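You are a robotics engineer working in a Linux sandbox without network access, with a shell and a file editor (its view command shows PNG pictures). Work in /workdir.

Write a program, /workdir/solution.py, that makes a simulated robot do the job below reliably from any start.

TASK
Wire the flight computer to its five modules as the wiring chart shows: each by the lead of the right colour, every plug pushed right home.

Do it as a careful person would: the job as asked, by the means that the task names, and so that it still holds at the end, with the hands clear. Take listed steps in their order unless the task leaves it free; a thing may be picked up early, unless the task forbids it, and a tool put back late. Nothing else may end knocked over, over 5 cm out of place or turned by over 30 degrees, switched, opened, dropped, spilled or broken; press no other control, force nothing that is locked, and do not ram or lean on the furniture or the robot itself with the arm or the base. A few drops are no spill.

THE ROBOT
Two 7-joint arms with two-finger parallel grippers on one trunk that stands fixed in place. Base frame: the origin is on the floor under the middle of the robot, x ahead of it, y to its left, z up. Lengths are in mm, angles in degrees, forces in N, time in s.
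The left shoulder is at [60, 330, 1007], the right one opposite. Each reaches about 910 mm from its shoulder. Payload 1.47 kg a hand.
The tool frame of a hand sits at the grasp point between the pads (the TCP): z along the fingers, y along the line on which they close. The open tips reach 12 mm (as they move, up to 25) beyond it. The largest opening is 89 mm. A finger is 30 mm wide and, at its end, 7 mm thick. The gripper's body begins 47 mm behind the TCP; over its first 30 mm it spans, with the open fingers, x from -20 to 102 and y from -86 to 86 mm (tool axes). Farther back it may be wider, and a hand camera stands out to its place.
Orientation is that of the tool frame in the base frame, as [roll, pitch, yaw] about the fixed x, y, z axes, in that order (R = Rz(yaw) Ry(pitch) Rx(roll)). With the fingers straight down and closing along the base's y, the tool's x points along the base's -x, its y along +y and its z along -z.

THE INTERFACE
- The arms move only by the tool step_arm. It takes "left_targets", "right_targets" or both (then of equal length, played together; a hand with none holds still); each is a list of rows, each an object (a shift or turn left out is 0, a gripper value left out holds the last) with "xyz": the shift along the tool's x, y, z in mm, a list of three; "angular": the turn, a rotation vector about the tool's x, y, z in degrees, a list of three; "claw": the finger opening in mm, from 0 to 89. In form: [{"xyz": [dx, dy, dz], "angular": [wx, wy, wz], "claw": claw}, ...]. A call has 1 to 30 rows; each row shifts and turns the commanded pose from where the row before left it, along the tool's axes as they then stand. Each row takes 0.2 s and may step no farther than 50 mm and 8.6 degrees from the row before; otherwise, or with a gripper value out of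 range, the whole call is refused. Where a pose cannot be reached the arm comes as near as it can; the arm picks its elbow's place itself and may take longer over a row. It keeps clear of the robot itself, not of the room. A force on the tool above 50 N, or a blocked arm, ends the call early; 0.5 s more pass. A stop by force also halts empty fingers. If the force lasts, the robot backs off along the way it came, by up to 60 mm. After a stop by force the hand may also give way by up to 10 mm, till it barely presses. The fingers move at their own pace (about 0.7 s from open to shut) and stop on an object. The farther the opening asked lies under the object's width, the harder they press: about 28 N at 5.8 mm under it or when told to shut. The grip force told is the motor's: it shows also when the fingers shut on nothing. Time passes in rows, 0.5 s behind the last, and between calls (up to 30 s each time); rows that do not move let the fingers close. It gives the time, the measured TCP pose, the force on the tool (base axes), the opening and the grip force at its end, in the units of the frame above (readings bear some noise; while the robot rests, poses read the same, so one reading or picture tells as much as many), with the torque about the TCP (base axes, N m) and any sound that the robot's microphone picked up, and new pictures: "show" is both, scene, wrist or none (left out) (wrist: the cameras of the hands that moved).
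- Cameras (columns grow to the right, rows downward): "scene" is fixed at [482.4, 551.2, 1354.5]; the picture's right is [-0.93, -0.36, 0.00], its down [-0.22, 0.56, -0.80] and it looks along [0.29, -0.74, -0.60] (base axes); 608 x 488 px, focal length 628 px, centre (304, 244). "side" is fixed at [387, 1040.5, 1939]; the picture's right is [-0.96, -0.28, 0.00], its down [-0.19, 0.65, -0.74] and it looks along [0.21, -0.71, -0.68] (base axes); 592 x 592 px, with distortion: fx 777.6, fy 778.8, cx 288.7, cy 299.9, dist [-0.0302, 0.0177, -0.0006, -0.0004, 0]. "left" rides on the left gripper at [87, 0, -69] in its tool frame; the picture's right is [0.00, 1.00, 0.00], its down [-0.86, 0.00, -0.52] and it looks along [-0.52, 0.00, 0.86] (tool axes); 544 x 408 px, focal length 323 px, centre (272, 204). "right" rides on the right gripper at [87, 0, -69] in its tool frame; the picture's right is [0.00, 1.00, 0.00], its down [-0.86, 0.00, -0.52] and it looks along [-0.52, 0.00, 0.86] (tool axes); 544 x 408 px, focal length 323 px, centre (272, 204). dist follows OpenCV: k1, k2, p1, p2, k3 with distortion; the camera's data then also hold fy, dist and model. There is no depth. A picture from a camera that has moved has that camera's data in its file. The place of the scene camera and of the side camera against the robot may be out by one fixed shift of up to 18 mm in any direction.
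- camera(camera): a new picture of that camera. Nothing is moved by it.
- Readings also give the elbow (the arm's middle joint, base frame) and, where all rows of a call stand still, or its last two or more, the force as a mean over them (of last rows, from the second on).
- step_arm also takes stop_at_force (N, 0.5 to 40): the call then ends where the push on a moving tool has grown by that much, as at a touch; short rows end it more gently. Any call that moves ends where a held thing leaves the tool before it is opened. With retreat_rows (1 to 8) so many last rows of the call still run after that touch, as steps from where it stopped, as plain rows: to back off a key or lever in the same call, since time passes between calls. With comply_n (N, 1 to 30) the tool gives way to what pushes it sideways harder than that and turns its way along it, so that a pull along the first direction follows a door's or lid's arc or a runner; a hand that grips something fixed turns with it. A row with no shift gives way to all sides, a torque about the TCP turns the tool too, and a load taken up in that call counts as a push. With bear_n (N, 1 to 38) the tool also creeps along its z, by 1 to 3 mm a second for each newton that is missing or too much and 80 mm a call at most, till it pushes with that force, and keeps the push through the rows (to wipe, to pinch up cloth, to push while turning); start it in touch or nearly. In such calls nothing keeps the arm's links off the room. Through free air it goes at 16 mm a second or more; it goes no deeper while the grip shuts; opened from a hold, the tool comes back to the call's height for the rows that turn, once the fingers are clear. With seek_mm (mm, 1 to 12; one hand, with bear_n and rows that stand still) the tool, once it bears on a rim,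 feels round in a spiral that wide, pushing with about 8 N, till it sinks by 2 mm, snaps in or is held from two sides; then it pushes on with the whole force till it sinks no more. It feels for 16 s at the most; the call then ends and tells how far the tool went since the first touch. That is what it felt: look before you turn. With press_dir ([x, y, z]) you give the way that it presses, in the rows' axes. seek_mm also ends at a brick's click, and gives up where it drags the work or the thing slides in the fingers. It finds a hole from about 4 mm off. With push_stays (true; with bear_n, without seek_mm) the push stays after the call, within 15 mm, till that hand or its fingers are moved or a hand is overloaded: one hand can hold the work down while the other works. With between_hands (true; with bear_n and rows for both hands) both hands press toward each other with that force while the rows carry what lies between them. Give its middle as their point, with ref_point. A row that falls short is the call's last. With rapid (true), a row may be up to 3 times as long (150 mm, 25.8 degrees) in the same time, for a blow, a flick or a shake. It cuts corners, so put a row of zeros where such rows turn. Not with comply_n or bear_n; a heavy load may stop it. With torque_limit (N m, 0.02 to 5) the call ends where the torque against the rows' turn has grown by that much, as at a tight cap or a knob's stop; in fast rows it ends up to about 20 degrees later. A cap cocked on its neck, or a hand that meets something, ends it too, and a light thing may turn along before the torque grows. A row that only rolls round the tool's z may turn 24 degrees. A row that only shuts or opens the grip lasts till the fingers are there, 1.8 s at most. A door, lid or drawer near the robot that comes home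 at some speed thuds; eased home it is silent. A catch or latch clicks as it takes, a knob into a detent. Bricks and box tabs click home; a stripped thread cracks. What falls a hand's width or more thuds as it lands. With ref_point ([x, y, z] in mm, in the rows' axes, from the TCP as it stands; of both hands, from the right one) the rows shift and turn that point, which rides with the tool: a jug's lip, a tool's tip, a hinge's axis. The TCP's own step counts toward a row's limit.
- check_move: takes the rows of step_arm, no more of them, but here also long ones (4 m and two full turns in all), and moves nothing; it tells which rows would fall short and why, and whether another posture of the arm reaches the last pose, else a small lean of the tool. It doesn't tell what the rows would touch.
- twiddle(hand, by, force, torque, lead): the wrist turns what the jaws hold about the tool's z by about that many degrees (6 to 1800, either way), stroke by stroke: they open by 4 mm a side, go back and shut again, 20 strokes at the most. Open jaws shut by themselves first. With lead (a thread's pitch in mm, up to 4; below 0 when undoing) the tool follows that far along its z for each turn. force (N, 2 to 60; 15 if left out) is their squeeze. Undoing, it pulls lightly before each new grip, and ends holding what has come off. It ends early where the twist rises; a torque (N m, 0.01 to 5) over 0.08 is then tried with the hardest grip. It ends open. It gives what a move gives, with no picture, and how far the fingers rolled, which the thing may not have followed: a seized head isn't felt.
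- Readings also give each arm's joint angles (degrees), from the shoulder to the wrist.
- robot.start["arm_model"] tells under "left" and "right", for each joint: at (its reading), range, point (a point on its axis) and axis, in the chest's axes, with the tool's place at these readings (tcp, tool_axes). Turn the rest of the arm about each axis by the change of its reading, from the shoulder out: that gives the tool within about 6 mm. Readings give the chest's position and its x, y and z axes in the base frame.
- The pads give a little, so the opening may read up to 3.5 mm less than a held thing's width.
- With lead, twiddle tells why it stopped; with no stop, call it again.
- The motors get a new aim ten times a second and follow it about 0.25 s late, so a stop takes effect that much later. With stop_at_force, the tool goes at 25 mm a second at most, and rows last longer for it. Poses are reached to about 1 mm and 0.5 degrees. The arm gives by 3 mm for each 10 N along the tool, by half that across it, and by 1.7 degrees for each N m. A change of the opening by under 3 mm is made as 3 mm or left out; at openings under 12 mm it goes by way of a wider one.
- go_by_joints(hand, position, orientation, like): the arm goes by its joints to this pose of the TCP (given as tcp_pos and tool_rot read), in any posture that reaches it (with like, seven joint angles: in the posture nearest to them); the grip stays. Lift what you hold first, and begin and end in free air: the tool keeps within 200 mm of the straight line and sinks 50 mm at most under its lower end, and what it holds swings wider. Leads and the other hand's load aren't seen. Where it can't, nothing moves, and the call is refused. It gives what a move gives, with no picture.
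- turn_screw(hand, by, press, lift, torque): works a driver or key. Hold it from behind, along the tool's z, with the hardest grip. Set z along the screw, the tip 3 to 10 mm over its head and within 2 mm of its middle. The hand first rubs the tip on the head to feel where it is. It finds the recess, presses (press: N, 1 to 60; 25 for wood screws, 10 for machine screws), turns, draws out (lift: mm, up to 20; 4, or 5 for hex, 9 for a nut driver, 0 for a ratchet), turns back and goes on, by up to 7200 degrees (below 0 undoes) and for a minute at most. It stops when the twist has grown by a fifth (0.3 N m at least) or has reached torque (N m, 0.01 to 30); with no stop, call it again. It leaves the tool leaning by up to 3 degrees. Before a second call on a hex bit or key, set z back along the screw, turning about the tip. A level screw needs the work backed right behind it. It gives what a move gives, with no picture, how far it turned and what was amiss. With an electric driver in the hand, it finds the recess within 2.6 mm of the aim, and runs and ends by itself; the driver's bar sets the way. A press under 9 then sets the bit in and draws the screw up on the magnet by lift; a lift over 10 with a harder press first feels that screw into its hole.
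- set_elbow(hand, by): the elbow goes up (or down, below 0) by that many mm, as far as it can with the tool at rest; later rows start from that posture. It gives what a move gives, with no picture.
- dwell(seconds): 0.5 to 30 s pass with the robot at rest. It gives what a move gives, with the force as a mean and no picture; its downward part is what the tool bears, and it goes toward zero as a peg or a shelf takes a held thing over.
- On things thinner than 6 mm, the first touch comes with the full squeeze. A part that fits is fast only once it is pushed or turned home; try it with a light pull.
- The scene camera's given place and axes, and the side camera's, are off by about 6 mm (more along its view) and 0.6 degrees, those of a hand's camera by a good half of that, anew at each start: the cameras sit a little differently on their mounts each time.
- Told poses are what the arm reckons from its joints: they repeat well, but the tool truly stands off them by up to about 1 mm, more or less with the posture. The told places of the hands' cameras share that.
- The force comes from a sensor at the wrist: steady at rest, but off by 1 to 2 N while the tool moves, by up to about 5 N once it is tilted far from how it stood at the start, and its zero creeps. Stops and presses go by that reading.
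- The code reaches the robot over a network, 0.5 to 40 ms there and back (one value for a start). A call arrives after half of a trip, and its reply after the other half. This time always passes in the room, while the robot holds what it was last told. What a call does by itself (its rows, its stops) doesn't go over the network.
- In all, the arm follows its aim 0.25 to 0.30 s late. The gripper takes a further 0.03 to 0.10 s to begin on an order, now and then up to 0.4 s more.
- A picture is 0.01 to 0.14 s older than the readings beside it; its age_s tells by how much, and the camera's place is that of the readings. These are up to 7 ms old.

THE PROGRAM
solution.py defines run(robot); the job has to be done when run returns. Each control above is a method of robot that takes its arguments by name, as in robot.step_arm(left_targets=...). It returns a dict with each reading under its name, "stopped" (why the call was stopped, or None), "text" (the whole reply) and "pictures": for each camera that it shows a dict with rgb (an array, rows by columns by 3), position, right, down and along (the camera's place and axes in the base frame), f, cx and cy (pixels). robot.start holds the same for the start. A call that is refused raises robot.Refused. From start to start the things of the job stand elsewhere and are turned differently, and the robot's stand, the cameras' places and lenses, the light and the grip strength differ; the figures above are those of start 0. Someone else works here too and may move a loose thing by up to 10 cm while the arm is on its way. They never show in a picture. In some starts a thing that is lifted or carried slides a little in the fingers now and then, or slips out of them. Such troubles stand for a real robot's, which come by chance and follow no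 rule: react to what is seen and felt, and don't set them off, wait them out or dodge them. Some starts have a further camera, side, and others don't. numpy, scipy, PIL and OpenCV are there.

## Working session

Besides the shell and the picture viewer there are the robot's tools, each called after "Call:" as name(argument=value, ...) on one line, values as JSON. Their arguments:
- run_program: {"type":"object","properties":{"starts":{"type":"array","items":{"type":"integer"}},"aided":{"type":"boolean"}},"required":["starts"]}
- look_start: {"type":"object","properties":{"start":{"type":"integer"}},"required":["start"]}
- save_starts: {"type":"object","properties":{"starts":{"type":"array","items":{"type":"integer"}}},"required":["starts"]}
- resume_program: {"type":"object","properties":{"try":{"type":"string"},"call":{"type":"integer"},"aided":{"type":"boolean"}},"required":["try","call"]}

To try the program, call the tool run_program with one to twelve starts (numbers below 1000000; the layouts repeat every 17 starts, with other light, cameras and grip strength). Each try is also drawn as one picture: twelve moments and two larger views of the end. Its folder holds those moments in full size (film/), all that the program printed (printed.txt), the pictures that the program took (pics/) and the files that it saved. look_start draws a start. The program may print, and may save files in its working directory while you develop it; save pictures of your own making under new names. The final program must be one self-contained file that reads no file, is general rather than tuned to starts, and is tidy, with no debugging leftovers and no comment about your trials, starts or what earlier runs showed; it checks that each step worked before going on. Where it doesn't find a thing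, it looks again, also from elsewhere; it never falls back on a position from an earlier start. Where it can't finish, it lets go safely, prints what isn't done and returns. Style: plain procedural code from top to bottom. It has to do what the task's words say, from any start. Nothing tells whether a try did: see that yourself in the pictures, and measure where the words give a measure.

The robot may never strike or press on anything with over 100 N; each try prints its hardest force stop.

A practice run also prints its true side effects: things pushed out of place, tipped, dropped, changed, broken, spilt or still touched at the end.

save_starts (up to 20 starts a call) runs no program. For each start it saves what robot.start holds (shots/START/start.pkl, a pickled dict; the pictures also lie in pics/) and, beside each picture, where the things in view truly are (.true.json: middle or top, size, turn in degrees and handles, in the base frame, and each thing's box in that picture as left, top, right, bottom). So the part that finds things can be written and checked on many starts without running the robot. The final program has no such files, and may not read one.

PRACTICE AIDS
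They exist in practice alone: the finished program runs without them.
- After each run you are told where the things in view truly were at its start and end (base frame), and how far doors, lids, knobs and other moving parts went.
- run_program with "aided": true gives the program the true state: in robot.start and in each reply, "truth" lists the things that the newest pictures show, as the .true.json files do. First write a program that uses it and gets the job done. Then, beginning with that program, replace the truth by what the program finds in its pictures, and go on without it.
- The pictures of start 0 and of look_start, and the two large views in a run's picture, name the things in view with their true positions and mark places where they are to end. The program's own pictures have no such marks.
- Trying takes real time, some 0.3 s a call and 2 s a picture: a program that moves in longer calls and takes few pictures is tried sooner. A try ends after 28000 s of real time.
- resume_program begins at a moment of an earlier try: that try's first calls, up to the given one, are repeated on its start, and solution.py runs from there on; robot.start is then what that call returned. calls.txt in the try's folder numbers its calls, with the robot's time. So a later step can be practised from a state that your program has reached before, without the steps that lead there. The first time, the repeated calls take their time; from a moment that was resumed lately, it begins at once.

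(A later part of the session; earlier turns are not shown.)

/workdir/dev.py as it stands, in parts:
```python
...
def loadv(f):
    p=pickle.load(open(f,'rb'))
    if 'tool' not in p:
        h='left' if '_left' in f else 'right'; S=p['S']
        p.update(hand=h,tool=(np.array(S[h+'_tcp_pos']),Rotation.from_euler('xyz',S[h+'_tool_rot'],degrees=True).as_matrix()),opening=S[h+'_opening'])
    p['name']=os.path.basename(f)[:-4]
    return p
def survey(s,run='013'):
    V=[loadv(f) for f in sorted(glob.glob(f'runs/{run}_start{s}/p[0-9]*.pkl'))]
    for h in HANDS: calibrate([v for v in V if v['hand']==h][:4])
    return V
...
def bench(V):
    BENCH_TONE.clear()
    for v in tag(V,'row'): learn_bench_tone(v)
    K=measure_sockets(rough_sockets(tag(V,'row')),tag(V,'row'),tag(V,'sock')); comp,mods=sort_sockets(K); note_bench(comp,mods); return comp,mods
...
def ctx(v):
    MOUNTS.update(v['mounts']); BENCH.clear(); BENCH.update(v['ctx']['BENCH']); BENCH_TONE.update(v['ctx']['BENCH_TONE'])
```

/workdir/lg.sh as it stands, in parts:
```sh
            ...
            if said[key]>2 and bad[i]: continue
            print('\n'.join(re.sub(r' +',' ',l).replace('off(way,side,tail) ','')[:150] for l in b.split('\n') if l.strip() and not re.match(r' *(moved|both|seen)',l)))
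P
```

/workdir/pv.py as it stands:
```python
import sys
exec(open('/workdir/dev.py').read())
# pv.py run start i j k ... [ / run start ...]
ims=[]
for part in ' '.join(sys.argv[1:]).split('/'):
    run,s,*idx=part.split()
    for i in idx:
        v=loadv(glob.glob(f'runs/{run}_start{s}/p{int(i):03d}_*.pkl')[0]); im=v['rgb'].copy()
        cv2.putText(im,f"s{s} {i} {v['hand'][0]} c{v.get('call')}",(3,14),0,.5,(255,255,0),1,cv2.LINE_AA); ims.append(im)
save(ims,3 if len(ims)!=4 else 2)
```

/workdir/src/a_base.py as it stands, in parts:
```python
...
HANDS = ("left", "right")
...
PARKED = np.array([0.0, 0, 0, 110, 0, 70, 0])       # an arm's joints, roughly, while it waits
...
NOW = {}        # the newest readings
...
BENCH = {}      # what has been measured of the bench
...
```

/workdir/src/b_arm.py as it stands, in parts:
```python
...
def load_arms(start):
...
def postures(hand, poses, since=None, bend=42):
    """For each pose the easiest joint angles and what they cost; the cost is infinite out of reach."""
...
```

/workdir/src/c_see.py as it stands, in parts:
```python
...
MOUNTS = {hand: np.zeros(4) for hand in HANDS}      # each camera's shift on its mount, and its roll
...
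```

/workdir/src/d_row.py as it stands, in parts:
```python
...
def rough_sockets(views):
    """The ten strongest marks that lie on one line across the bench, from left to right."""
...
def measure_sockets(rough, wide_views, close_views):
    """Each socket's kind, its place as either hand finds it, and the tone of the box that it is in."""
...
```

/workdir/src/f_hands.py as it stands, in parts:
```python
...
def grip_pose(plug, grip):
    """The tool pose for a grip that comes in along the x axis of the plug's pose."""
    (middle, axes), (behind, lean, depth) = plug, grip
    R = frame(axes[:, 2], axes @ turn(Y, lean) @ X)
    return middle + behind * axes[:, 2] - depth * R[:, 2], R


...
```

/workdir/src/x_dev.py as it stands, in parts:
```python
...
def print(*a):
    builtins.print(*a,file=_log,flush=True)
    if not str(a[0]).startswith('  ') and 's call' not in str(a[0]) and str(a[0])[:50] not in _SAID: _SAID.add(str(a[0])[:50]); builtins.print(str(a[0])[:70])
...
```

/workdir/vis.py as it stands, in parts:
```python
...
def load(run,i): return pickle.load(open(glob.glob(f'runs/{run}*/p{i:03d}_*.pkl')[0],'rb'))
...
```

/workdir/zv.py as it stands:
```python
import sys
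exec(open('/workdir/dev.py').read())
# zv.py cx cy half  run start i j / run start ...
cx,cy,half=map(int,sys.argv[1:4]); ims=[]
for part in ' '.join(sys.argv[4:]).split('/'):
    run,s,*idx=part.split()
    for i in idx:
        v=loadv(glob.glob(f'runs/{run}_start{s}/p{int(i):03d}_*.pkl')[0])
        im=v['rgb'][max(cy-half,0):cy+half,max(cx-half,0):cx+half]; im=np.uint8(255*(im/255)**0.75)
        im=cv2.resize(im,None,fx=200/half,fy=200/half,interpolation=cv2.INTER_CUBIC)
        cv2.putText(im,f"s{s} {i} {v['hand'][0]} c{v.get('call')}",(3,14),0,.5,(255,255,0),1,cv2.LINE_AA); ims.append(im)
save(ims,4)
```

```bash
cd /workdir && grep -h "moved" runs/022_start*/log.txt | awk '{printf "%s ",$2; if ($2<40) printf "| "}'; echo; grep -h -B1 "insert" runs/022_start*/log.txt | grep -v '^--' | paste - - | sed -E 's/ +/ /g; s/in (l|r)[a-z]* pic/\1/; s/off\(way,side,tail\)//; s/wanted 0//; s/insert [a-z]* snap//; s/ F \[.*//' | cut -c1-120
```

```text
315 1 | 2207 1842 1967 1831 2017 1443 2230 654 3 | 1731 3 | 1931 1895 2098 1607 2186 1873 3 | 729 0 | 85 25 | 15 | 11 | 3449 2650 1088 0 | 0 | 4 | 45 9 | 223 0 | 4015 3817 3777 4719 2931 3392 4816 4197 119 42 46 40 46 45 34 | 0 | 16 | 141 0 | 120 2 | 10 | 298 1 | 4639 4263 1333 0 | 960 8 | 28 | 1488 1932 1727 1092 0 | 81 3 | 0 | 917 0 | 24 | 128 0 | 0 | 
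 l 23  [-1. 0.8 0.6] tilt 2 	  True 4.3s end [ 0.9 -1.2 -3. ] turned 3.2 open 12.0
 l 27  [-0.5 1.4 -2.6] tilt 0 	  True 3.7s end [ 0.6 -0.2 0.8] turned 2.6 open 12.0
 r 48  [ 8.9 0.1 -3. ] tilt 3 	  False 17.1s end [-0.1 -1.1 9.5] turned 1.5 open 10.0
 r 55  [10.8 0.4 -1.6] tilt 4 	  False 17.1s end [ 3.5 -0.9 8.9] turned 3.2 open 10.0
 r 67  [ 1. 0.2 -2.8] tilt 4 	  True 7.5s end [-3.7 -0.4 2.5] turned 3.0 open 10.0
 r 71  [ 2. -0.3 -3.6] tilt 0 	  True 7.1s end [-2.7 -1.6 3.8] turned 3.1 open 10.0
 r 85  [-2.5 0.2 -0.6] tilt 1 	  True 4.0s end [1.2 0.3 0.1] turned 2.8 open 12.0
 r 89  [ 1.4 -0. -3.2] tilt 1 	  True 3.9s end [-2.1 -0.4 3.5] turned 1.7 open 12.0
 l 103  [-2.3 1.2 2.3] tilt 1 	  True 3.9s end [ 1.8 -0.4 -3.6] turned 2.2 open 12.0
 l 107  [ 0.9 1.7 -2.9] tilt 0 	  True 4.7s end [-0.1 -0.7 1. ] turned 2.9 open 12.0
 l 43  [ 2.5 1. -4.8] tilt 22 	  False 17.4s end [-1.2 -5.5 2.8] turned 1.1 open 12.0
 l 49  [-2.9 0.4 -2.5] tilt 1 	  True 3.9s end [ 0.5 -0.5 1.2] turned 2.3 open 12.0
 l 53  [-0.1 0.3 -2.1] tilt 1 	  True 5.1s end [-1.8 -0.4 0.3] turned 2.0 open 12.0
 r 67  [-0.3 -0.1 -1.8] tilt 3 	  True 9.0s end [-1.5 -0.7 -0.6] turned 4.4 open 9.9
 r 71  [ 0.1 -0.1 -3.1] tilt 0 	  True 7.0s end [-1.5 -1.3 1. ] turned 2.4 open 9.9
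 r 85  [-1.8 0.4 -1.9] tilt 3 	  True 3.9s end [ 0.6 -0.5 0.6] turned 3.0 open 12.0
 r 89  [-0.3 -0.2 -4.5] tilt 2 	  True 4.5s end [-0.5 -0.3 3.3] turned 1.8 open 12.0
 l 116  [-2.8 0. -0.5] tilt 1 	  True 4.2s end [ 0.8 -0.5 -0.4] turned 1.9 open 12.0
 l 120  [ 0.7 0. -3.4] tilt 0 	  True 4.3s end [-2.4 -0.5 2.3] turned 2.2 open 12.0
 l 22  [-1.6 0.3 -2.5] tilt 1 	  True 3.8s end [0.6 0.4 1.6] turned 2.0 open 12.1
 l 26  [ 0.3 0.6 -2.9] tilt 3 	  True 5.4s end [-1.2 0.8 2. ] turned 2.2 open 12.1
 r 39  [ 0.5 0.4 -1.9] tilt 2 	  True 5.0s end [-1. 0. -0.1] turned 2.6 open 9.9
 r 43  [ 0.6 0.8 -2.9] tilt 0 	  True 4.6s end [-1.5 -0.1 1.1] turned 2.1 open 9.9
 r 77  [ 1. 0.8 -1.7] tilt 5 	  False 17.4s end [ 1.7 8.3 12.4] turned 3.3 open 12.1
 l 25  [-2. -0.1 0.4] tilt 2 	  True 4.3s end [ 0.8 0.7 -2.5] turned 2.3 open 12.0
 l 29  [ 0.3 0.5 -4.4] tilt 0 	  True 3.7s end [-0.7 0.1 2.4] turned 1.9 open 12.0
 r 43  [-1.1 -0.4 -2. ] tilt 4 	  True 4.3s end [1.9 0.7 4.5] turned 2.2 open 10.0
 r 47  [ 0.5 0.2 -2. ] tilt 0 	  True 5.4s end [0.4 1.8 5.6] turned 1.7 open 10.0
 r 60  [-3.3 0.1 -1.2] tilt 4 	  False 17.2s end [-0.2 0.3 15.5] turned 0.6 open 12.0
 r 70  [ 0.5 -0.7 -5. ] tilt 1 	  True 2.7s end [2.5 2.7 9.2] turned 2.9 open 12.0
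 r 74  [ 0.8 -0.6 -2.7] tilt 0 	  True 3.1s end [ 0.3 -0.4 5.2] turned 2.4 open 12.0
 l 88  [-2.1 0.4 -0.5] tilt 0 	  True 4.3s end [-0.6 0.7 -1.7] turned 2.5 open 12.0
 l 92  [ 0.7 0.3 -2.6] tilt 1 	  True 6.3s end [-1.5 0.6 1.4] turned 2.5 open 12.0
 r 105  [-2.1 -0.1 -0.3] tilt 1 	  False 17.0s end [ 3.5 -1.1 15.1] turned 2.9 open 13.2
 r 112  [-0.7 -0.7 -0.3] tilt 1 	  False 17.2s end [-4.4 -0.7 16.2] turned 4.1 open 13.2
 r 118  [-0.4 -0.3 -2.2] tilt 3 	  False 22.9s end [ 21.2 3.2 -10.1] turned 9.2 open 13.2
 r 125  [-3.9 0.1 0.8] tilt 1 	  False 17.2s end [-6.9 -3.9 13.6] turned 1.7 open 12.8
```

```bash
cd /workdir && python pv.py 022 1 45 46 47 / 022 14 19 20 42 / 022 19 76 77 79
```

```text
(no output)
```

View /workdir/v/a.png

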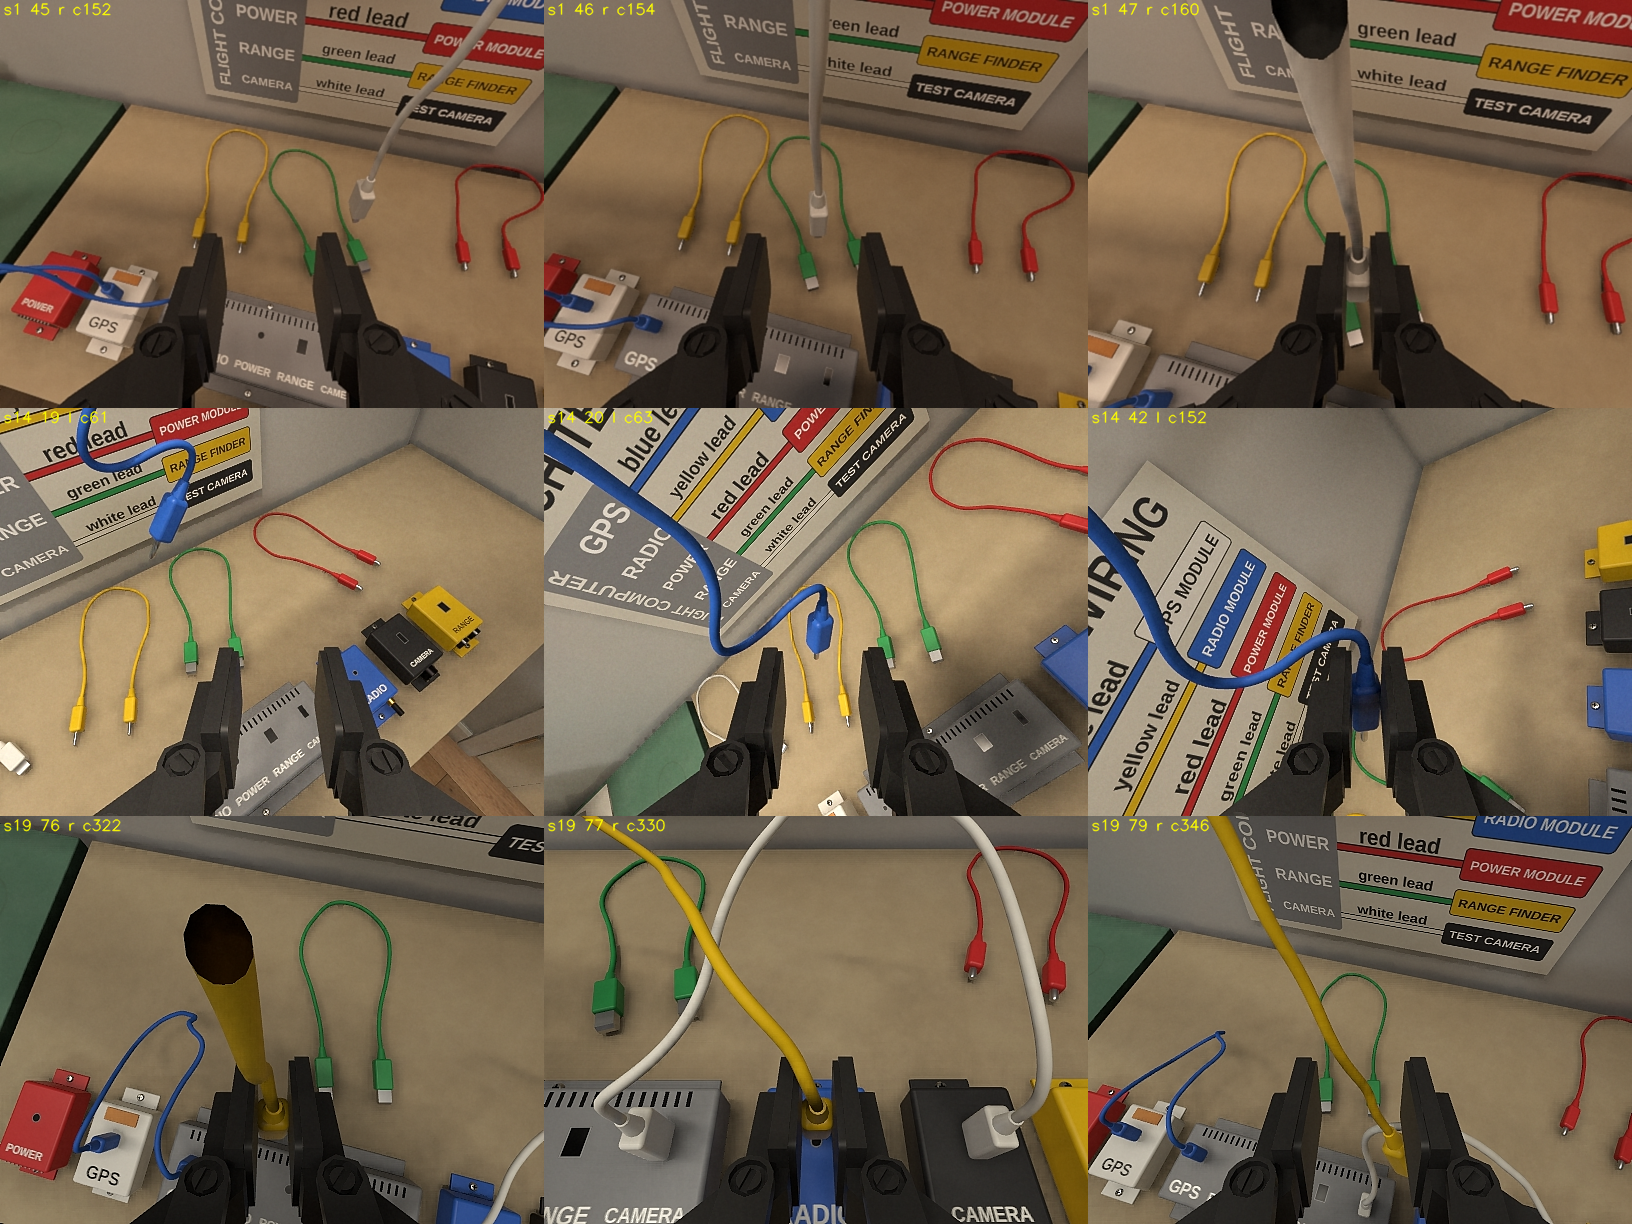

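```bash
cd /workdir && cat > t25.py <<'E'
exec(open('dev.py').read())
st=pickle.load(open('shots/0/start.pkl','rb')); load_arms(st); NOW.update(st)
V=survey(14); comp,mods=bench(V); BENCH['row_y']=(-450,250)
for lean in (26,20,16,12,8):
  for h,ys in (('right',(-440,-390,-315,-240,-140,-50,56)),('left',(-135,-50,20,100,170,245))):
    out=[]
    for y in ys:
        q,c=postures(h,[grip_pose((np.array([583,y,782.5]),np.eye(3)),(15.5,lean,14))],PARKED); out.append(f'{y}:{c[0]:.0f}({q[0,4]:.0f},{q[0,5]:.0f})')
    print(lean,h,*out)
for s,y0 in ((1,100),(5,0),(14,-50),(19,100)):
    V=[loadv(f) for f in sorted(glob.glob(f'runs/022_start{s}/p00*.pkl'))]; ctx(loadv(glob.glob(f'runs/022_start{s}/p011*.pkl')[0]))
    K=measure_sockets(rough_sockets(V[:2]),V[:2],V[2:]); ys=np.array([145,70,-3,-44,-85,-126,-167,-240,-315,-390])+y0
    print(s,MOUNTS)
    for h in HANDS: print('  ',h,*[(k[h]-(583.3,y,769)).round(1).tolist() for k,y in zip(K,ys) if h in k])
E
python t25.py
```

```text
26 right -440:31(-21,-68) -390:33(-12,-72) -315:33(3,-73) -240:31(18,-70) -140:26(36,-62) -50:25(54,-54) 56:30(70,-58)
26 left -135:30(-103,49) -50:29(69,-57) 20:26(60,-52) 100:24(44,-59) 170:28(31,-65) 245:34(17,-70)
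20 right -440:41(-22,-79) -390:42(-12,-81) -315:42(3,-82) -240:42(18,-80) -140:34(36,-62) -50:27(52,-60) 56:31(67,-62)
20 left -135:33(-108,55) -50:30(66,-62) 20:26(57,-60) 100:30(43,-61) 170:38(31,-72) 245:50(17,-80)
16 right -440:51(-24,-73) -390:57(-17,-79) -315:62(10,-84) -240:53(21,-75) -140:50(38,-66) -50:67(41,-84) 56:45(66,-64)
16 left -135:37(-111,59) -50:45(65,-64) 20:64(44,-83) 100:70(34,-87) 170:50(33,-68) 245:77(8,-92)
12 right -440:124(153,58) -390:72(-22,-81) -315:76(16,-86) -240:130(-156,59) -140:108(-140,54) -50:82(-138,73) 56:60(-125,69)
12 left -135:43(-114,63) -50:61(-125,69) 20:76(-134,72) 100:95(-144,74) 170:114(-145,55) 245:144(-156,60)
8 right -440:122(149,64) -390:132(156,67) -315:142(-162,71) -240:125(-152,65) -140:110(-139,61) -50:92(-139,79) 56:71(-126,74)
8 left -135:54(-115,67) -50:72(-127,74) 20:86(-135,78) 100:106(-145,80) 170:114(-143,62) 245:167(-167,79)
1 {'left': array([-0.4, -0.8, -1.3,  0.2]), 'right': array([ 0.1,  1.3, -5.1,  0.5])}
   left [-0.7, -1.1, 0.4] [-0.9, -0.5, 0.4] [-0.9, -0.5, 0.4] [-1.1, -0.6, 0.4] [-1.3, -0.4, 0.4] [-1.4, -0.2, 0.4] [-1.5, -0.0, 0.4]
   right [0.2, 0.4, -1.0] [0.2, 0.1, -1.0] [-0.1, 0.4, -1.0] [-0.2, 0.2, -1.0] [-0.2, 0.0, -1.0] [-0.1, -0.4, -1.0] [0.3, -0.9, -1.0] [-0.0, -1.4, -1.0]
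5 {'left': array([-0.8,  4.9, -0.5,  0. ]), 'right': array([-0.7,  1.8, -4.1, -0.2])}
   left [0.7, -0.6, 1.2] [0.4, -1.2, 1.2] [0.0, -0.6, 1.2] [-0.2, -0.3, 1.2] [0.1, -0.4, 1.2] [-0.1, 0.1, 1.2] [0.4, 1.1, 1.2]
   right [-1.8, 2.7, -3.7] [-1.8, 1.5, -3.7] [-1.2, 0.2, -3.7] [-1.4, -1.0, -3.7] [-1.2, -1.7, -3.7] [-1.5, -1.1, -3.7] [-1.4, -0.1, -3.7] [-2.3, -2.1, -3.7]
14 {'left': array([ 1.5, -2.3, -2.8,  0.3]), 'right': array([-3.6, -0.2, -0.9,  0. ])}
   left [0.9, 0.3, 0.9] [1.0, 0.2, 0.9] [1.0, 0.0, 0.9] [1.0, 0.1, 0.9] [1.0, -0.0, 0.9] [1.2, 0.1, 0.9] [1.2, 0.2, 0.9]
   right [0.4, 0.6, 0.6] [0.6, 0.5, 0.6] [0.7, 0.5, 0.6] [0.6, 0.6, 0.6] [0.8, 0.6, 0.6] [0.9, 0.5, 0.6] [1.0, 0.4, 0.6] [1.0, 0.7, 0.6]
19 {'left': array([-2.8,  1.5, -2.7,  0.2]), 'right': array([-1.4, -0.1,  1.8,  0.1])}
   left [0.3, -0.4, 0.2] [-0.0, -0.4, 0.2] [-0.0, -0.2, 0.2] [-0.0, -0.3, 0.2] [-0.2, -0.4, 0.2] [-0.3, -0.5, 0.2] [-0.2, -0.5, 0.2]
   right [0.3, -0.3, 0.3] [0.3, -0.3, 0.3] [0.4, -0.4, 0.3] [0.3, -0.4, 0.3] [0.3, -0.6, 0.3] [0.4, -0.6, 0.3] [0.3, -0.8, 0.3] [0.1, -0.6, 0.3]
```

```bash
cd /workdir && python zv.py 272 290 75 022 5 43 60 70 74 105 112 118 125
```

```text
(no output)
```

View /workdir/v/a.png

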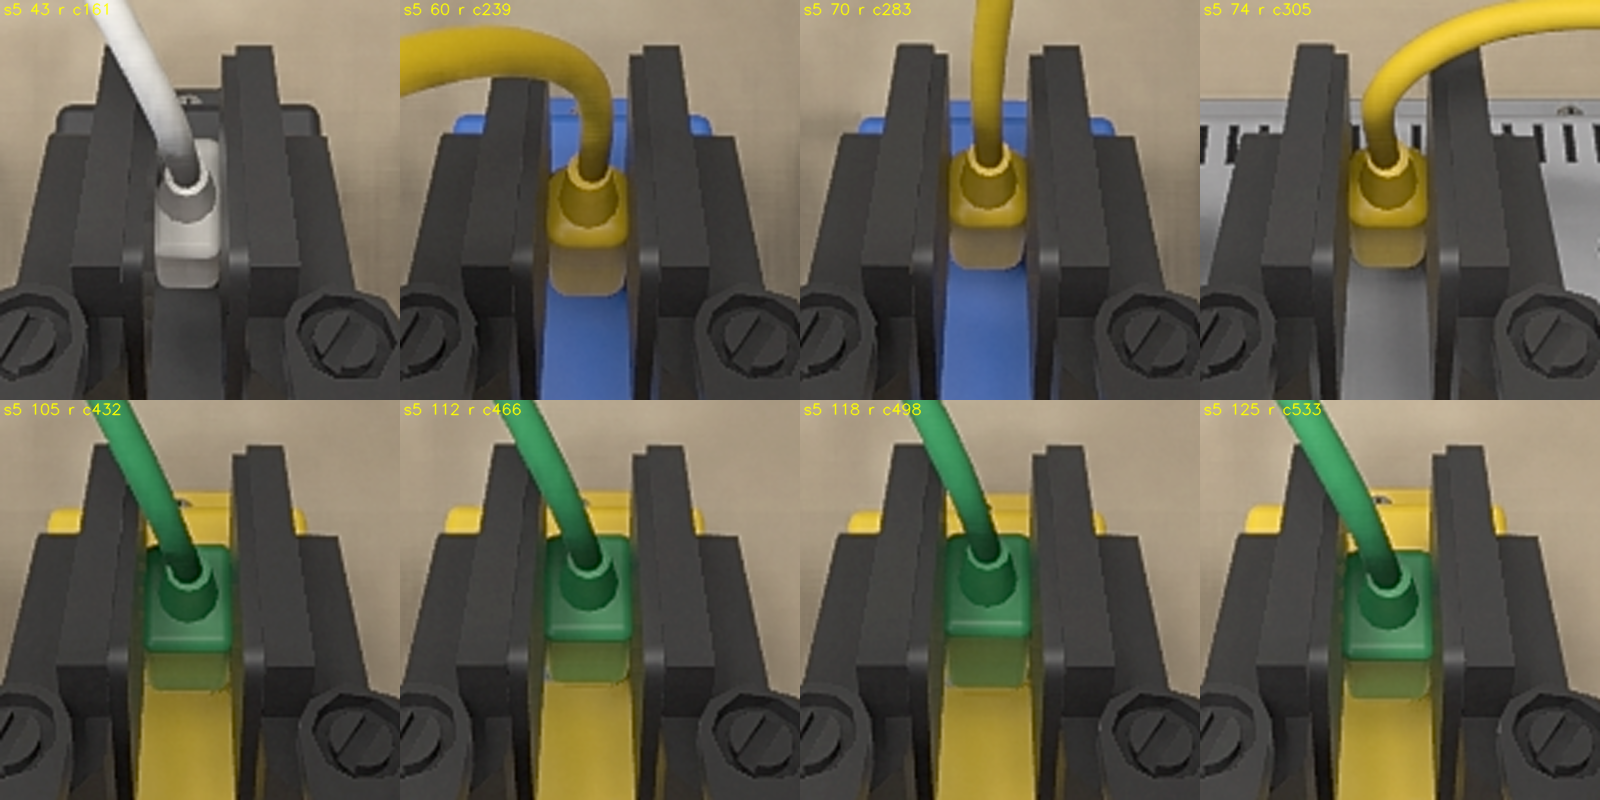

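```bash
cd /workdir; ls; wc -l src/*.py; cat build.sh; cat lg.sh
```

```text
brief.sh
build.sh
dev.py
lg.sh
old
pics
pv.py
runs
sheet.py
shots
solution.py
src
start0
t1.py
t10.py
t11.py
t12.py
t13.py
t14.py
t15.py
t16.py
t17.py
t18.py
t19.py
t2.py
t20.py
t21.py
t22.py
t23.py
t24.py
t25.py
t3.py
t4.py
t5.py
t6.py
t7.py
t8.py
t9.py
tr.py
v
vis.py
zv.py
   73 src/a_base.py
  221 src/b_arm.py
   87 src/c_see.py
  167 src/d_row.py
  170 src/e_plug.py
  374 src/f_hands.py
  131 src/g_job.py
   40 src/x_dev.py
   32 src/x_e1.py
   25 src/x_e2.py
   26 src/x_survey.py
 1346 total
#!/bin/bash
cd /workdir
if [ $# -eq 0 ]; then cat src/[a-w]_*.py | grep -v '#DBG' > solution.py
else cat src/[a-w]_*.py $(for f in "$@"; do echo src/x_$f.py; done) > solution.py; fi
python -m pyflakes solution.py 2>/dev/null | head; true
#!/bin/bash
# lg.sh run start : attempts that went wrong (and the one before), repeats dropped
python - "$@" <<'P'
import sys,re
run=sys.argv[1]
for s in sys.argv[2:]:
    t=open(f'/workdir/runs/{run}_start{s}/log.txt').read()
    print('== start',s); B=re.split(r'\n(?=\d+s call)',t); bad=['lead:' in b or '!!' in b or 'slipped' in b for b in B]+[False]; said={}
    for i,b in enumerate(B):
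        if bad[i] or (bad[i+1] and 'snap False' in B[i+1]):
            key=re.sub(r'[-\d. ]','',b.strip().split('\n')[-1])[:50]; said[key]=said.get(key,0)+1
            if said[key]>2 and bad[i]: continue
            print('\n'.join(re.sub(r' +',' ',l).replace('off(way,side,tail) ','')[:150] for l in b.split('\n') if l.strip() and not re.match(r' *(moved|both|seen)',l)))
P
```

```bash
cd /workdir; cat src/a_base.py src/b_arm.py
```

```text
"""Wire the flight computer to its five modules as the chart on the wall shows.

Lengths are in mm, angles in degrees. A pose is a point and a 3 x 3 matrix whose
columns are the axes. A plug's pose is the middle of its body, with z towards the cord.
"""
import itertools

import cv2
import numpy as np
from scipy import ndimage
from scipy.spatial.transform import Rotation

X, Y, Z = np.eye(3)
HANDS = ("left", "right")
OTHER = {"left": "right", "right": "left"}
SIDE = {"left": 1, "right": -1}
UPRIGHT = np.diag([1.0, -1.0, -1.0])    # fingers down, camera on the far side
CAMERA = np.array([86.8, 0.0, -69.2])   # the hand camera in the tool frame
CAMERA_TILT = 31.1
FINGER_END = 24.5                       # how far the shut fingers reach beyond the TCP
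BENCH_HEIGHT = 740.0                    # where the search for the bench top begins
MODULE_HEIGHT = 29.0
BENCH_DEPTH = 335.0                     # from the row of sockets to the wall
HANG_AHEAD, HANG_DROP = 63.0, 315.0     # where a lead's free plug hangs from the one that is held
CORD = 3.4                              # the thickness of a cord
PARKED = np.array([0.0, 0, 0, 110, 0, 70, 0])       # an arm's joints, roughly, while it waits

# The kinds of plug: the body's measures (thin, wide, long) and the length of the metal tip.
KINDS = {"round": {"body": (12, 12, 27), "tip": 14}, "square": {"body": (13, 15.5, 27), "tip": 13},
         "flat": {"body": (10, 17, 27), "tip": 9}}
MOUTHS = {(4.4, 4.4): "round", (6.4, 6.4): "round", (13, 9): "square", (13, 5.6): "flat"}

NOW = {}        # the newest readings
ARMS = {}       # the arms' geometry
BENCH = {}      # what has been measured of the bench


# ---------------------------------------------------------------- geometry

def unit(v):
    v = np.asarray(v, float)
    return v / np.linalg.norm(v, axis=-1, keepdims=True)


def turn(axis, degrees):
    return Rotation.from_rotvec(unit(axis) * np.radians(degrees)).as_matrix()


def angle_between(R0, R1):
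    return np.degrees(Rotation.from_matrix(R0.T @ R1).magnitude())


def frame(x, z):
    """Axes with this z, and with x as near to the given one as can be."""
    z = unit(z)
    y = unit(np.cross(z, x))
    return np.column_stack([np.cross(y, z), y, z])


def search(score, start, spread, rounds, count):
    """The parameters with the best score, by drawing ever closer round the best draws."""
    random = np.random.default_rng(0)
    middle, mix = np.array(start, float), np.diag(np.asarray(spread, float))
    best, best_score = middle, -np.inf
    for _ in range(rounds):
        draws = middle + random.standard_normal((count, len(middle))) @ mix.T
        draws[0], draws[1] = middle, best
        scores = score(draws)
        order = np.argsort(-scores)[:max(count // 8, 12)]
        best, best_score, middle = draws[order[0]], scores[order[0]], draws[order].mean(0)
        mix = np.linalg.cholesky(0.8 * np.cov(draws[order].T) + 0.25 * mix @ mix.T)
    return best, best_score


# ---------------------------------------------------------------- the arms

# Balls that cover a hand from its knuckles to its flange: x, y, z in the tool frame, radius.
HAND_BALLS = np.array([
    [0, -30, -35, 18], [0, 30, -35, 18], [0, -45, -75, 28], [0, 45, -75, 28],
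    [0, -35, -110, 32], [0, 35, -110, 32], [0, 0, -160, 42], [-42, -15, -108, 24],
    [-42, 15, -108, 24], [103, 0, -84, 24], [65, 0, -125, 14]], float)
SEEDS = np.array([[0, 25, 0, 100, q5, q6, q7] for q5, q6 in ((0, 60), (0, -60), (-100, 70), (100, 70))
                  for q7 in (-120, 0, 120)], float)


def load_arms(start):
    chest = np.array(start["chest position"], float)
    for hand in HANDS:
        model = start["arm_model"][hand]
        u, _, vt = np.linalg.svd(np.array(model["tool_axes"], float).T)
        ARMS[hand] = {"at": np.array(model["at"], float), "range": np.array(model["range"], float),
                      "axis": unit(model["axis"]), "point": np.array(model["point"], float) + chest,
                      "tcp": np.array(model["tcp"], float) + chest, "axes": u @ vt}


def forward(hand, q):
    """Tool poses, joint points and joint axes for rows of joint angles."""
    arm, q = ARMS[hand], np.atleast_2d(q)
    R, shift = np.tile(np.eye(3), (len(q), 1, 1)), np.zeros((len(q), 3))
    points, axes = np.empty((2, len(q), 7, 3))
    for j, (point, axis) in enumerate(zip(arm["point"], arm["axis"])):
        points[:, j], axes[:, j] = R @ point + shift, R @ axis
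        K, a = np.cross(np.eye(3), axis), np.radians(q[:, j] - arm["at"][j])[:, None, None]
        R = R @ (np.eye(3) + np.sin(a) * K + (1 - np.cos(a)) * (K @ K))
        shift = points[:, j] - R @ point
    return R @ arm["tcp"] + shift, R @ arm["axes"], points, axes


def inverse(hand, p, R, q, steps=36, stiffness=1.0):
    """Joint angles near the rows of q that reach the pose, and which of them do."""
    low, high = ARMS[hand]["range"].T
    q = rest = np.array(np.atleast_2d(q), float)
    for step in range(steps):
        tcp, axes, points, joint_axes = forward(hand, q)
        twist = Rotation.from_matrix(R @ axes.transpose(0, 2, 1)).as_rotvec()
        error = np.hstack([(p - tcp) / 250, twist * stiffness])
        Jt = np.concatenate([np.cross(joint_axes, tcp[:, None] - points) / 250, joint_axes * stiffness], 2)
        J, settling = Jt.transpose(0, 2, 1), step >= steps - 8
        Ji = Jt @ np.linalg.inv(J @ Jt + (1e-4 if settling else 1e-2) * np.eye(6))
        change = (Ji @ error[..., None])[..., 0]
        if not settling:
            pull = np.radians(0.2 * (rest - q) + np.maximum(low + 35 - q, 0) - np.maximum(q - high + 35, 0))
            change += pull - (Ji @ J @ pull[..., None])[..., 0]
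        change /= np.maximum(1, 2 * np.abs(change).max(1))[:, None]
        q = np.clip(q + np.degrees(change), low + 2, high - 2)
    return q, np.linalg.norm(error, axis=1) < 0.004


def balls(hand, q):
    """Middles and radii of balls that cover the hand, the wrist and the forearm."""
    tcp, R, points, _ = forward(hand, q)
    on_hand = tcp[:, None] + HAND_BALLS[:, :3] @ R.transpose(0, 2, 1)
    elbow, wrist, flange = points[:, 3], points[:, 5], tcp - 225 * R[:, :, 2]
    on_arm = np.stack([flange, wrist, (elbow + 2 * wrist) / 3, (2 * elbow + wrist) / 3, elbow], 1)
    return np.concatenate([on_hand, on_arm], 1), np.r_[HAND_BALLS[:, 3], 50, 58, 55, 60, 65]


def room_gap(hand, q):
    """The least distance from the arm to the bench, the modules and the room round them."""
    middles, radii = balls(hand, q)
    if "top" not in BENCH:
        return np.full(len(middles), 100.0)
    x, y, z = middles.transpose(2, 0, 1)
    beside_row = np.maximum(np.abs(x - BENCH["row_x"] + 15) - 45, 0)
    beside_bench = np.maximum(BENCH["row_y"][1] + 70 - y, 0)
    gaps = [z - BENCH["table"], np.hypot(beside_row, np.maximum(z - BENCH["top"], 0)), BENCH["wall"] - x,
            y - BENCH["row_y"][0] + 250, np.hypot(beside_bench, np.maximum(z - BENCH["table"] - 70, 0))]
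    return (np.min(gaps, 0) - radii).min(1)


def arm_gap(hand, q, other_q):
    """The least distance between this arm at each row of q and the other arm."""
    (mine, radii), (others, _) = balls(hand, q), balls(OTHER[hand], other_q)
    return (np.linalg.norm(mine[:, :, None] - others[:, None], axis=3) - radii[:, None] - radii).min((1, 2))


def postures(hand, poses, since=None, bend=42):
    """For each pose the easiest joint angles and what they cost; the cost is infinite out of reach."""
    since = joints(hand) if since is None else since
    seeds = np.vstack([SEEDS, since])
    p, R = (np.repeat(np.array(part, float), len(seeds), 0) for part in zip(*poses))
    q, reached = inverse(hand, p, R, np.tile(seeds, (len(poses), 1)))
    low, high = ARMS[hand]["range"].T
    gap = room_gap(hand, q)
    cost = (np.maximum(35 - np.minimum(q - low, high - q), 0).sum(1) + 0.15 * np.abs(q[:, 2])
            + np.maximum(30 - np.abs(q[:, 5]), 0) + np.maximum(55 - q[:, 3], 0) + np.maximum(15 - gap, 0)
            + np.maximum(np.abs(q[:, [2, 4]]) - (45, 110), 0).sum(1) + 0.08 * np.abs(q - since).sum(1))
    cost = np.where(reached & (gap > 2) & (q[:, 3] > bend), cost, np.inf).reshape(len(poses), -1)
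    best = np.arange(len(poses)), cost.argmin(1)
    return q.reshape(len(poses), -1, 7)[best], cost[best]


# ---------------------------------------------------------------- moving

class Trouble(Exception):
    """A step did not work out."""


def call(robot, control, **arguments):
    reply = getattr(robot, control)(**arguments)
    NOW.update({key: value for key, value in reply.items() if key != "pictures"})
    return reply


def pose(hand):
    return (np.array(NOW[hand + "_tcp_pos"], float),
            Rotation.from_euler("xyz", NOW[hand + "_tool_rot"], degrees=True).as_matrix())


def joints(hand):
    return np.array(NOW[hand + "_joint angles"], float)


def opening(hand):
    return NOW[hand + "_opening"]


def force(hand):
    return np.array(NOW[hand + "_contact_force"], float)


def step(robot, hand, rows, **options):
    return call(robot, "step_arm", **{hand + "_targets": rows}, **options)


def set_claw(robot, hand, width):
    step(robot, hand, [{"claw": float(width)}])


def slide_hands(robot, goals, pace=25, **options):
    """Move one tool or both along straight lines to these poses, by at most pace mm a row."""
    moves = {hand: (pose(hand)[1], p - pose(hand)[0], Rotation.from_matrix(pose(hand)[1].T @ R).as_rotvec(True))
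             for hand, (p, R) in goals.items()}
    count = max(max(np.linalg.norm(shift) / pace, np.linalg.norm(twist) / 6) for _, shift, twist in moves.values())
    count = int(np.clip(np.ceil(count), 1, 30))
    for hand, (R, shift, twist) in moves.items():
        axes = R @ Rotation.from_rotvec(np.outer(np.arange(count) / count, twist), degrees=True).as_matrix()
        options[hand + "_targets"] = [{"xyz": row.tolist(), "angular": (twist / count).tolist()}
                                      for row in shift / count @ axes]
    if call(robot, "step_arm", **options)["stopped"]:
        raise Trouble(f"a move was stopped: {NOW['stopped']}")


def slide(robot, hand, p, R=None, pace=25, **options):
    slide_hands(robot, {hand: (p, pose(hand)[1] if R is None else R)}, pace, **options)


def is_at(hand, tool, distance, angle):
    return np.linalg.norm(pose(hand)[0] - tool[0]) < distance and angle_between(pose(hand)[1], tool[1]) < angle


def settle(robot, hand, tool):
    """Correct the tool's pose in free air until it is met closely."""
    for _ in range(3):
        if is_at(hand, tool, 0.7, 0.6):
            return
        slide(robot, hand, *tool)
    if not is_at(hand, tool, 2.5, 2.5):
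        raise Trouble(f"the {hand} hand fell short of its aim")


def route(hand, goal, stray):
    """Joint angles to pass through so that the TCP keeps near a straight line or an arch over it."""
    start = joints(hand)
    p0, p1 = forward(hand, [start, goal])[0]
    floor = min(10, *room_gap(hand, [start, goal])) - 1
    best, best_cost = None, np.inf
    for rise, legs in itertools.product((0, 50, 110), (1, 2, 3, 5)):
        share = np.linspace(0, 1, legs + 1)[:, None]
        line = p0 + share * (p1 - p0) + np.sin(np.pi * share) * rise * Z
        way = start + share * (goal - start)
        if legs > 1:
            way[1:-1] = inverse(hand, line[1:-1], forward(hand, way[1:-1])[1], way[1:-1], 8, 0.3)[0]
        path, wanted = (np.concatenate(np.linspace(v[:-1], v[1:], 8, axis=1)) for v in (way, line))
        strayed = np.linalg.norm(forward(hand, path)[0] - wanted, axis=1).max()
        cost = (legs + rise / 40 + max(strayed - stray, 0) / 4 + max(floor - room_gap(hand, path).min(), 0) * 5
                + max(10 - arm_gap(hand, path, joints(OTHER[hand])).min(), 0) / 10)
        if cost < best_cost:
            best, best_cost = way[1:], cost
        if best_cost < 2:
            break
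    return best


def travel(robot, hand, p, R, like=None, stray=40):
    """Go by the joints to a pose in free air, in the posture nearest to like or else the easiest."""
    if like is None:
        q, cost = postures(hand, [(p, R)], bend=15)
        reached = np.isfinite(cost)
    else:
        q, reached = inverse(hand, p, R, like, 14)
    if not reached[0]:
        raise Trouble(f"the {hand} hand cannot reach {np.round(p)}")
    way = route(hand, q[0], stray)
    points, axes = forward(hand, way)[:2]
    points[-1], axes[-1] = p, R
    for point, tool, angles in zip(points, axes, way):
        try:
            call(robot, "go_by_joints", hand=hand, position=point.tolist(), like=angles.tolist(),
                 orientation=Rotation.from_matrix(tool).as_euler("xyz", degrees=True).tolist())
        except robot.Refused as refusal:
            print(f'   !! refused {hand} {pose(hand)[0]} {joints(hand).round()} -> {point} {angles.round()} other {pose(OTHER[hand])[0]} gap {arm_gap(hand, np.linspace(joints(hand), angles, 8), joints(OTHER[hand])).round()} {refusal}')  #DBG
            slide(robot, hand, point, tool)
        if NOW["stopped"]:
            raise Trouble(f"a move was stopped: {NOW['stopped']}")
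    if not is_at(hand, (p, R), 10, 10):
        raise Trouble(f"the {hand} hand did not get to {np.round(p)}")


def viewpoint(eye, pitch, yaw=0.0):
    """The tool pose that puts the camera at eye, looking pitch degrees ahead of straight down."""
    R = turn(Z, yaw) @ turn(Y, -pitch - CAMERA_TILT) @ UPRIGHT
    return np.asarray(eye, float) - R @ CAMERA, R
```

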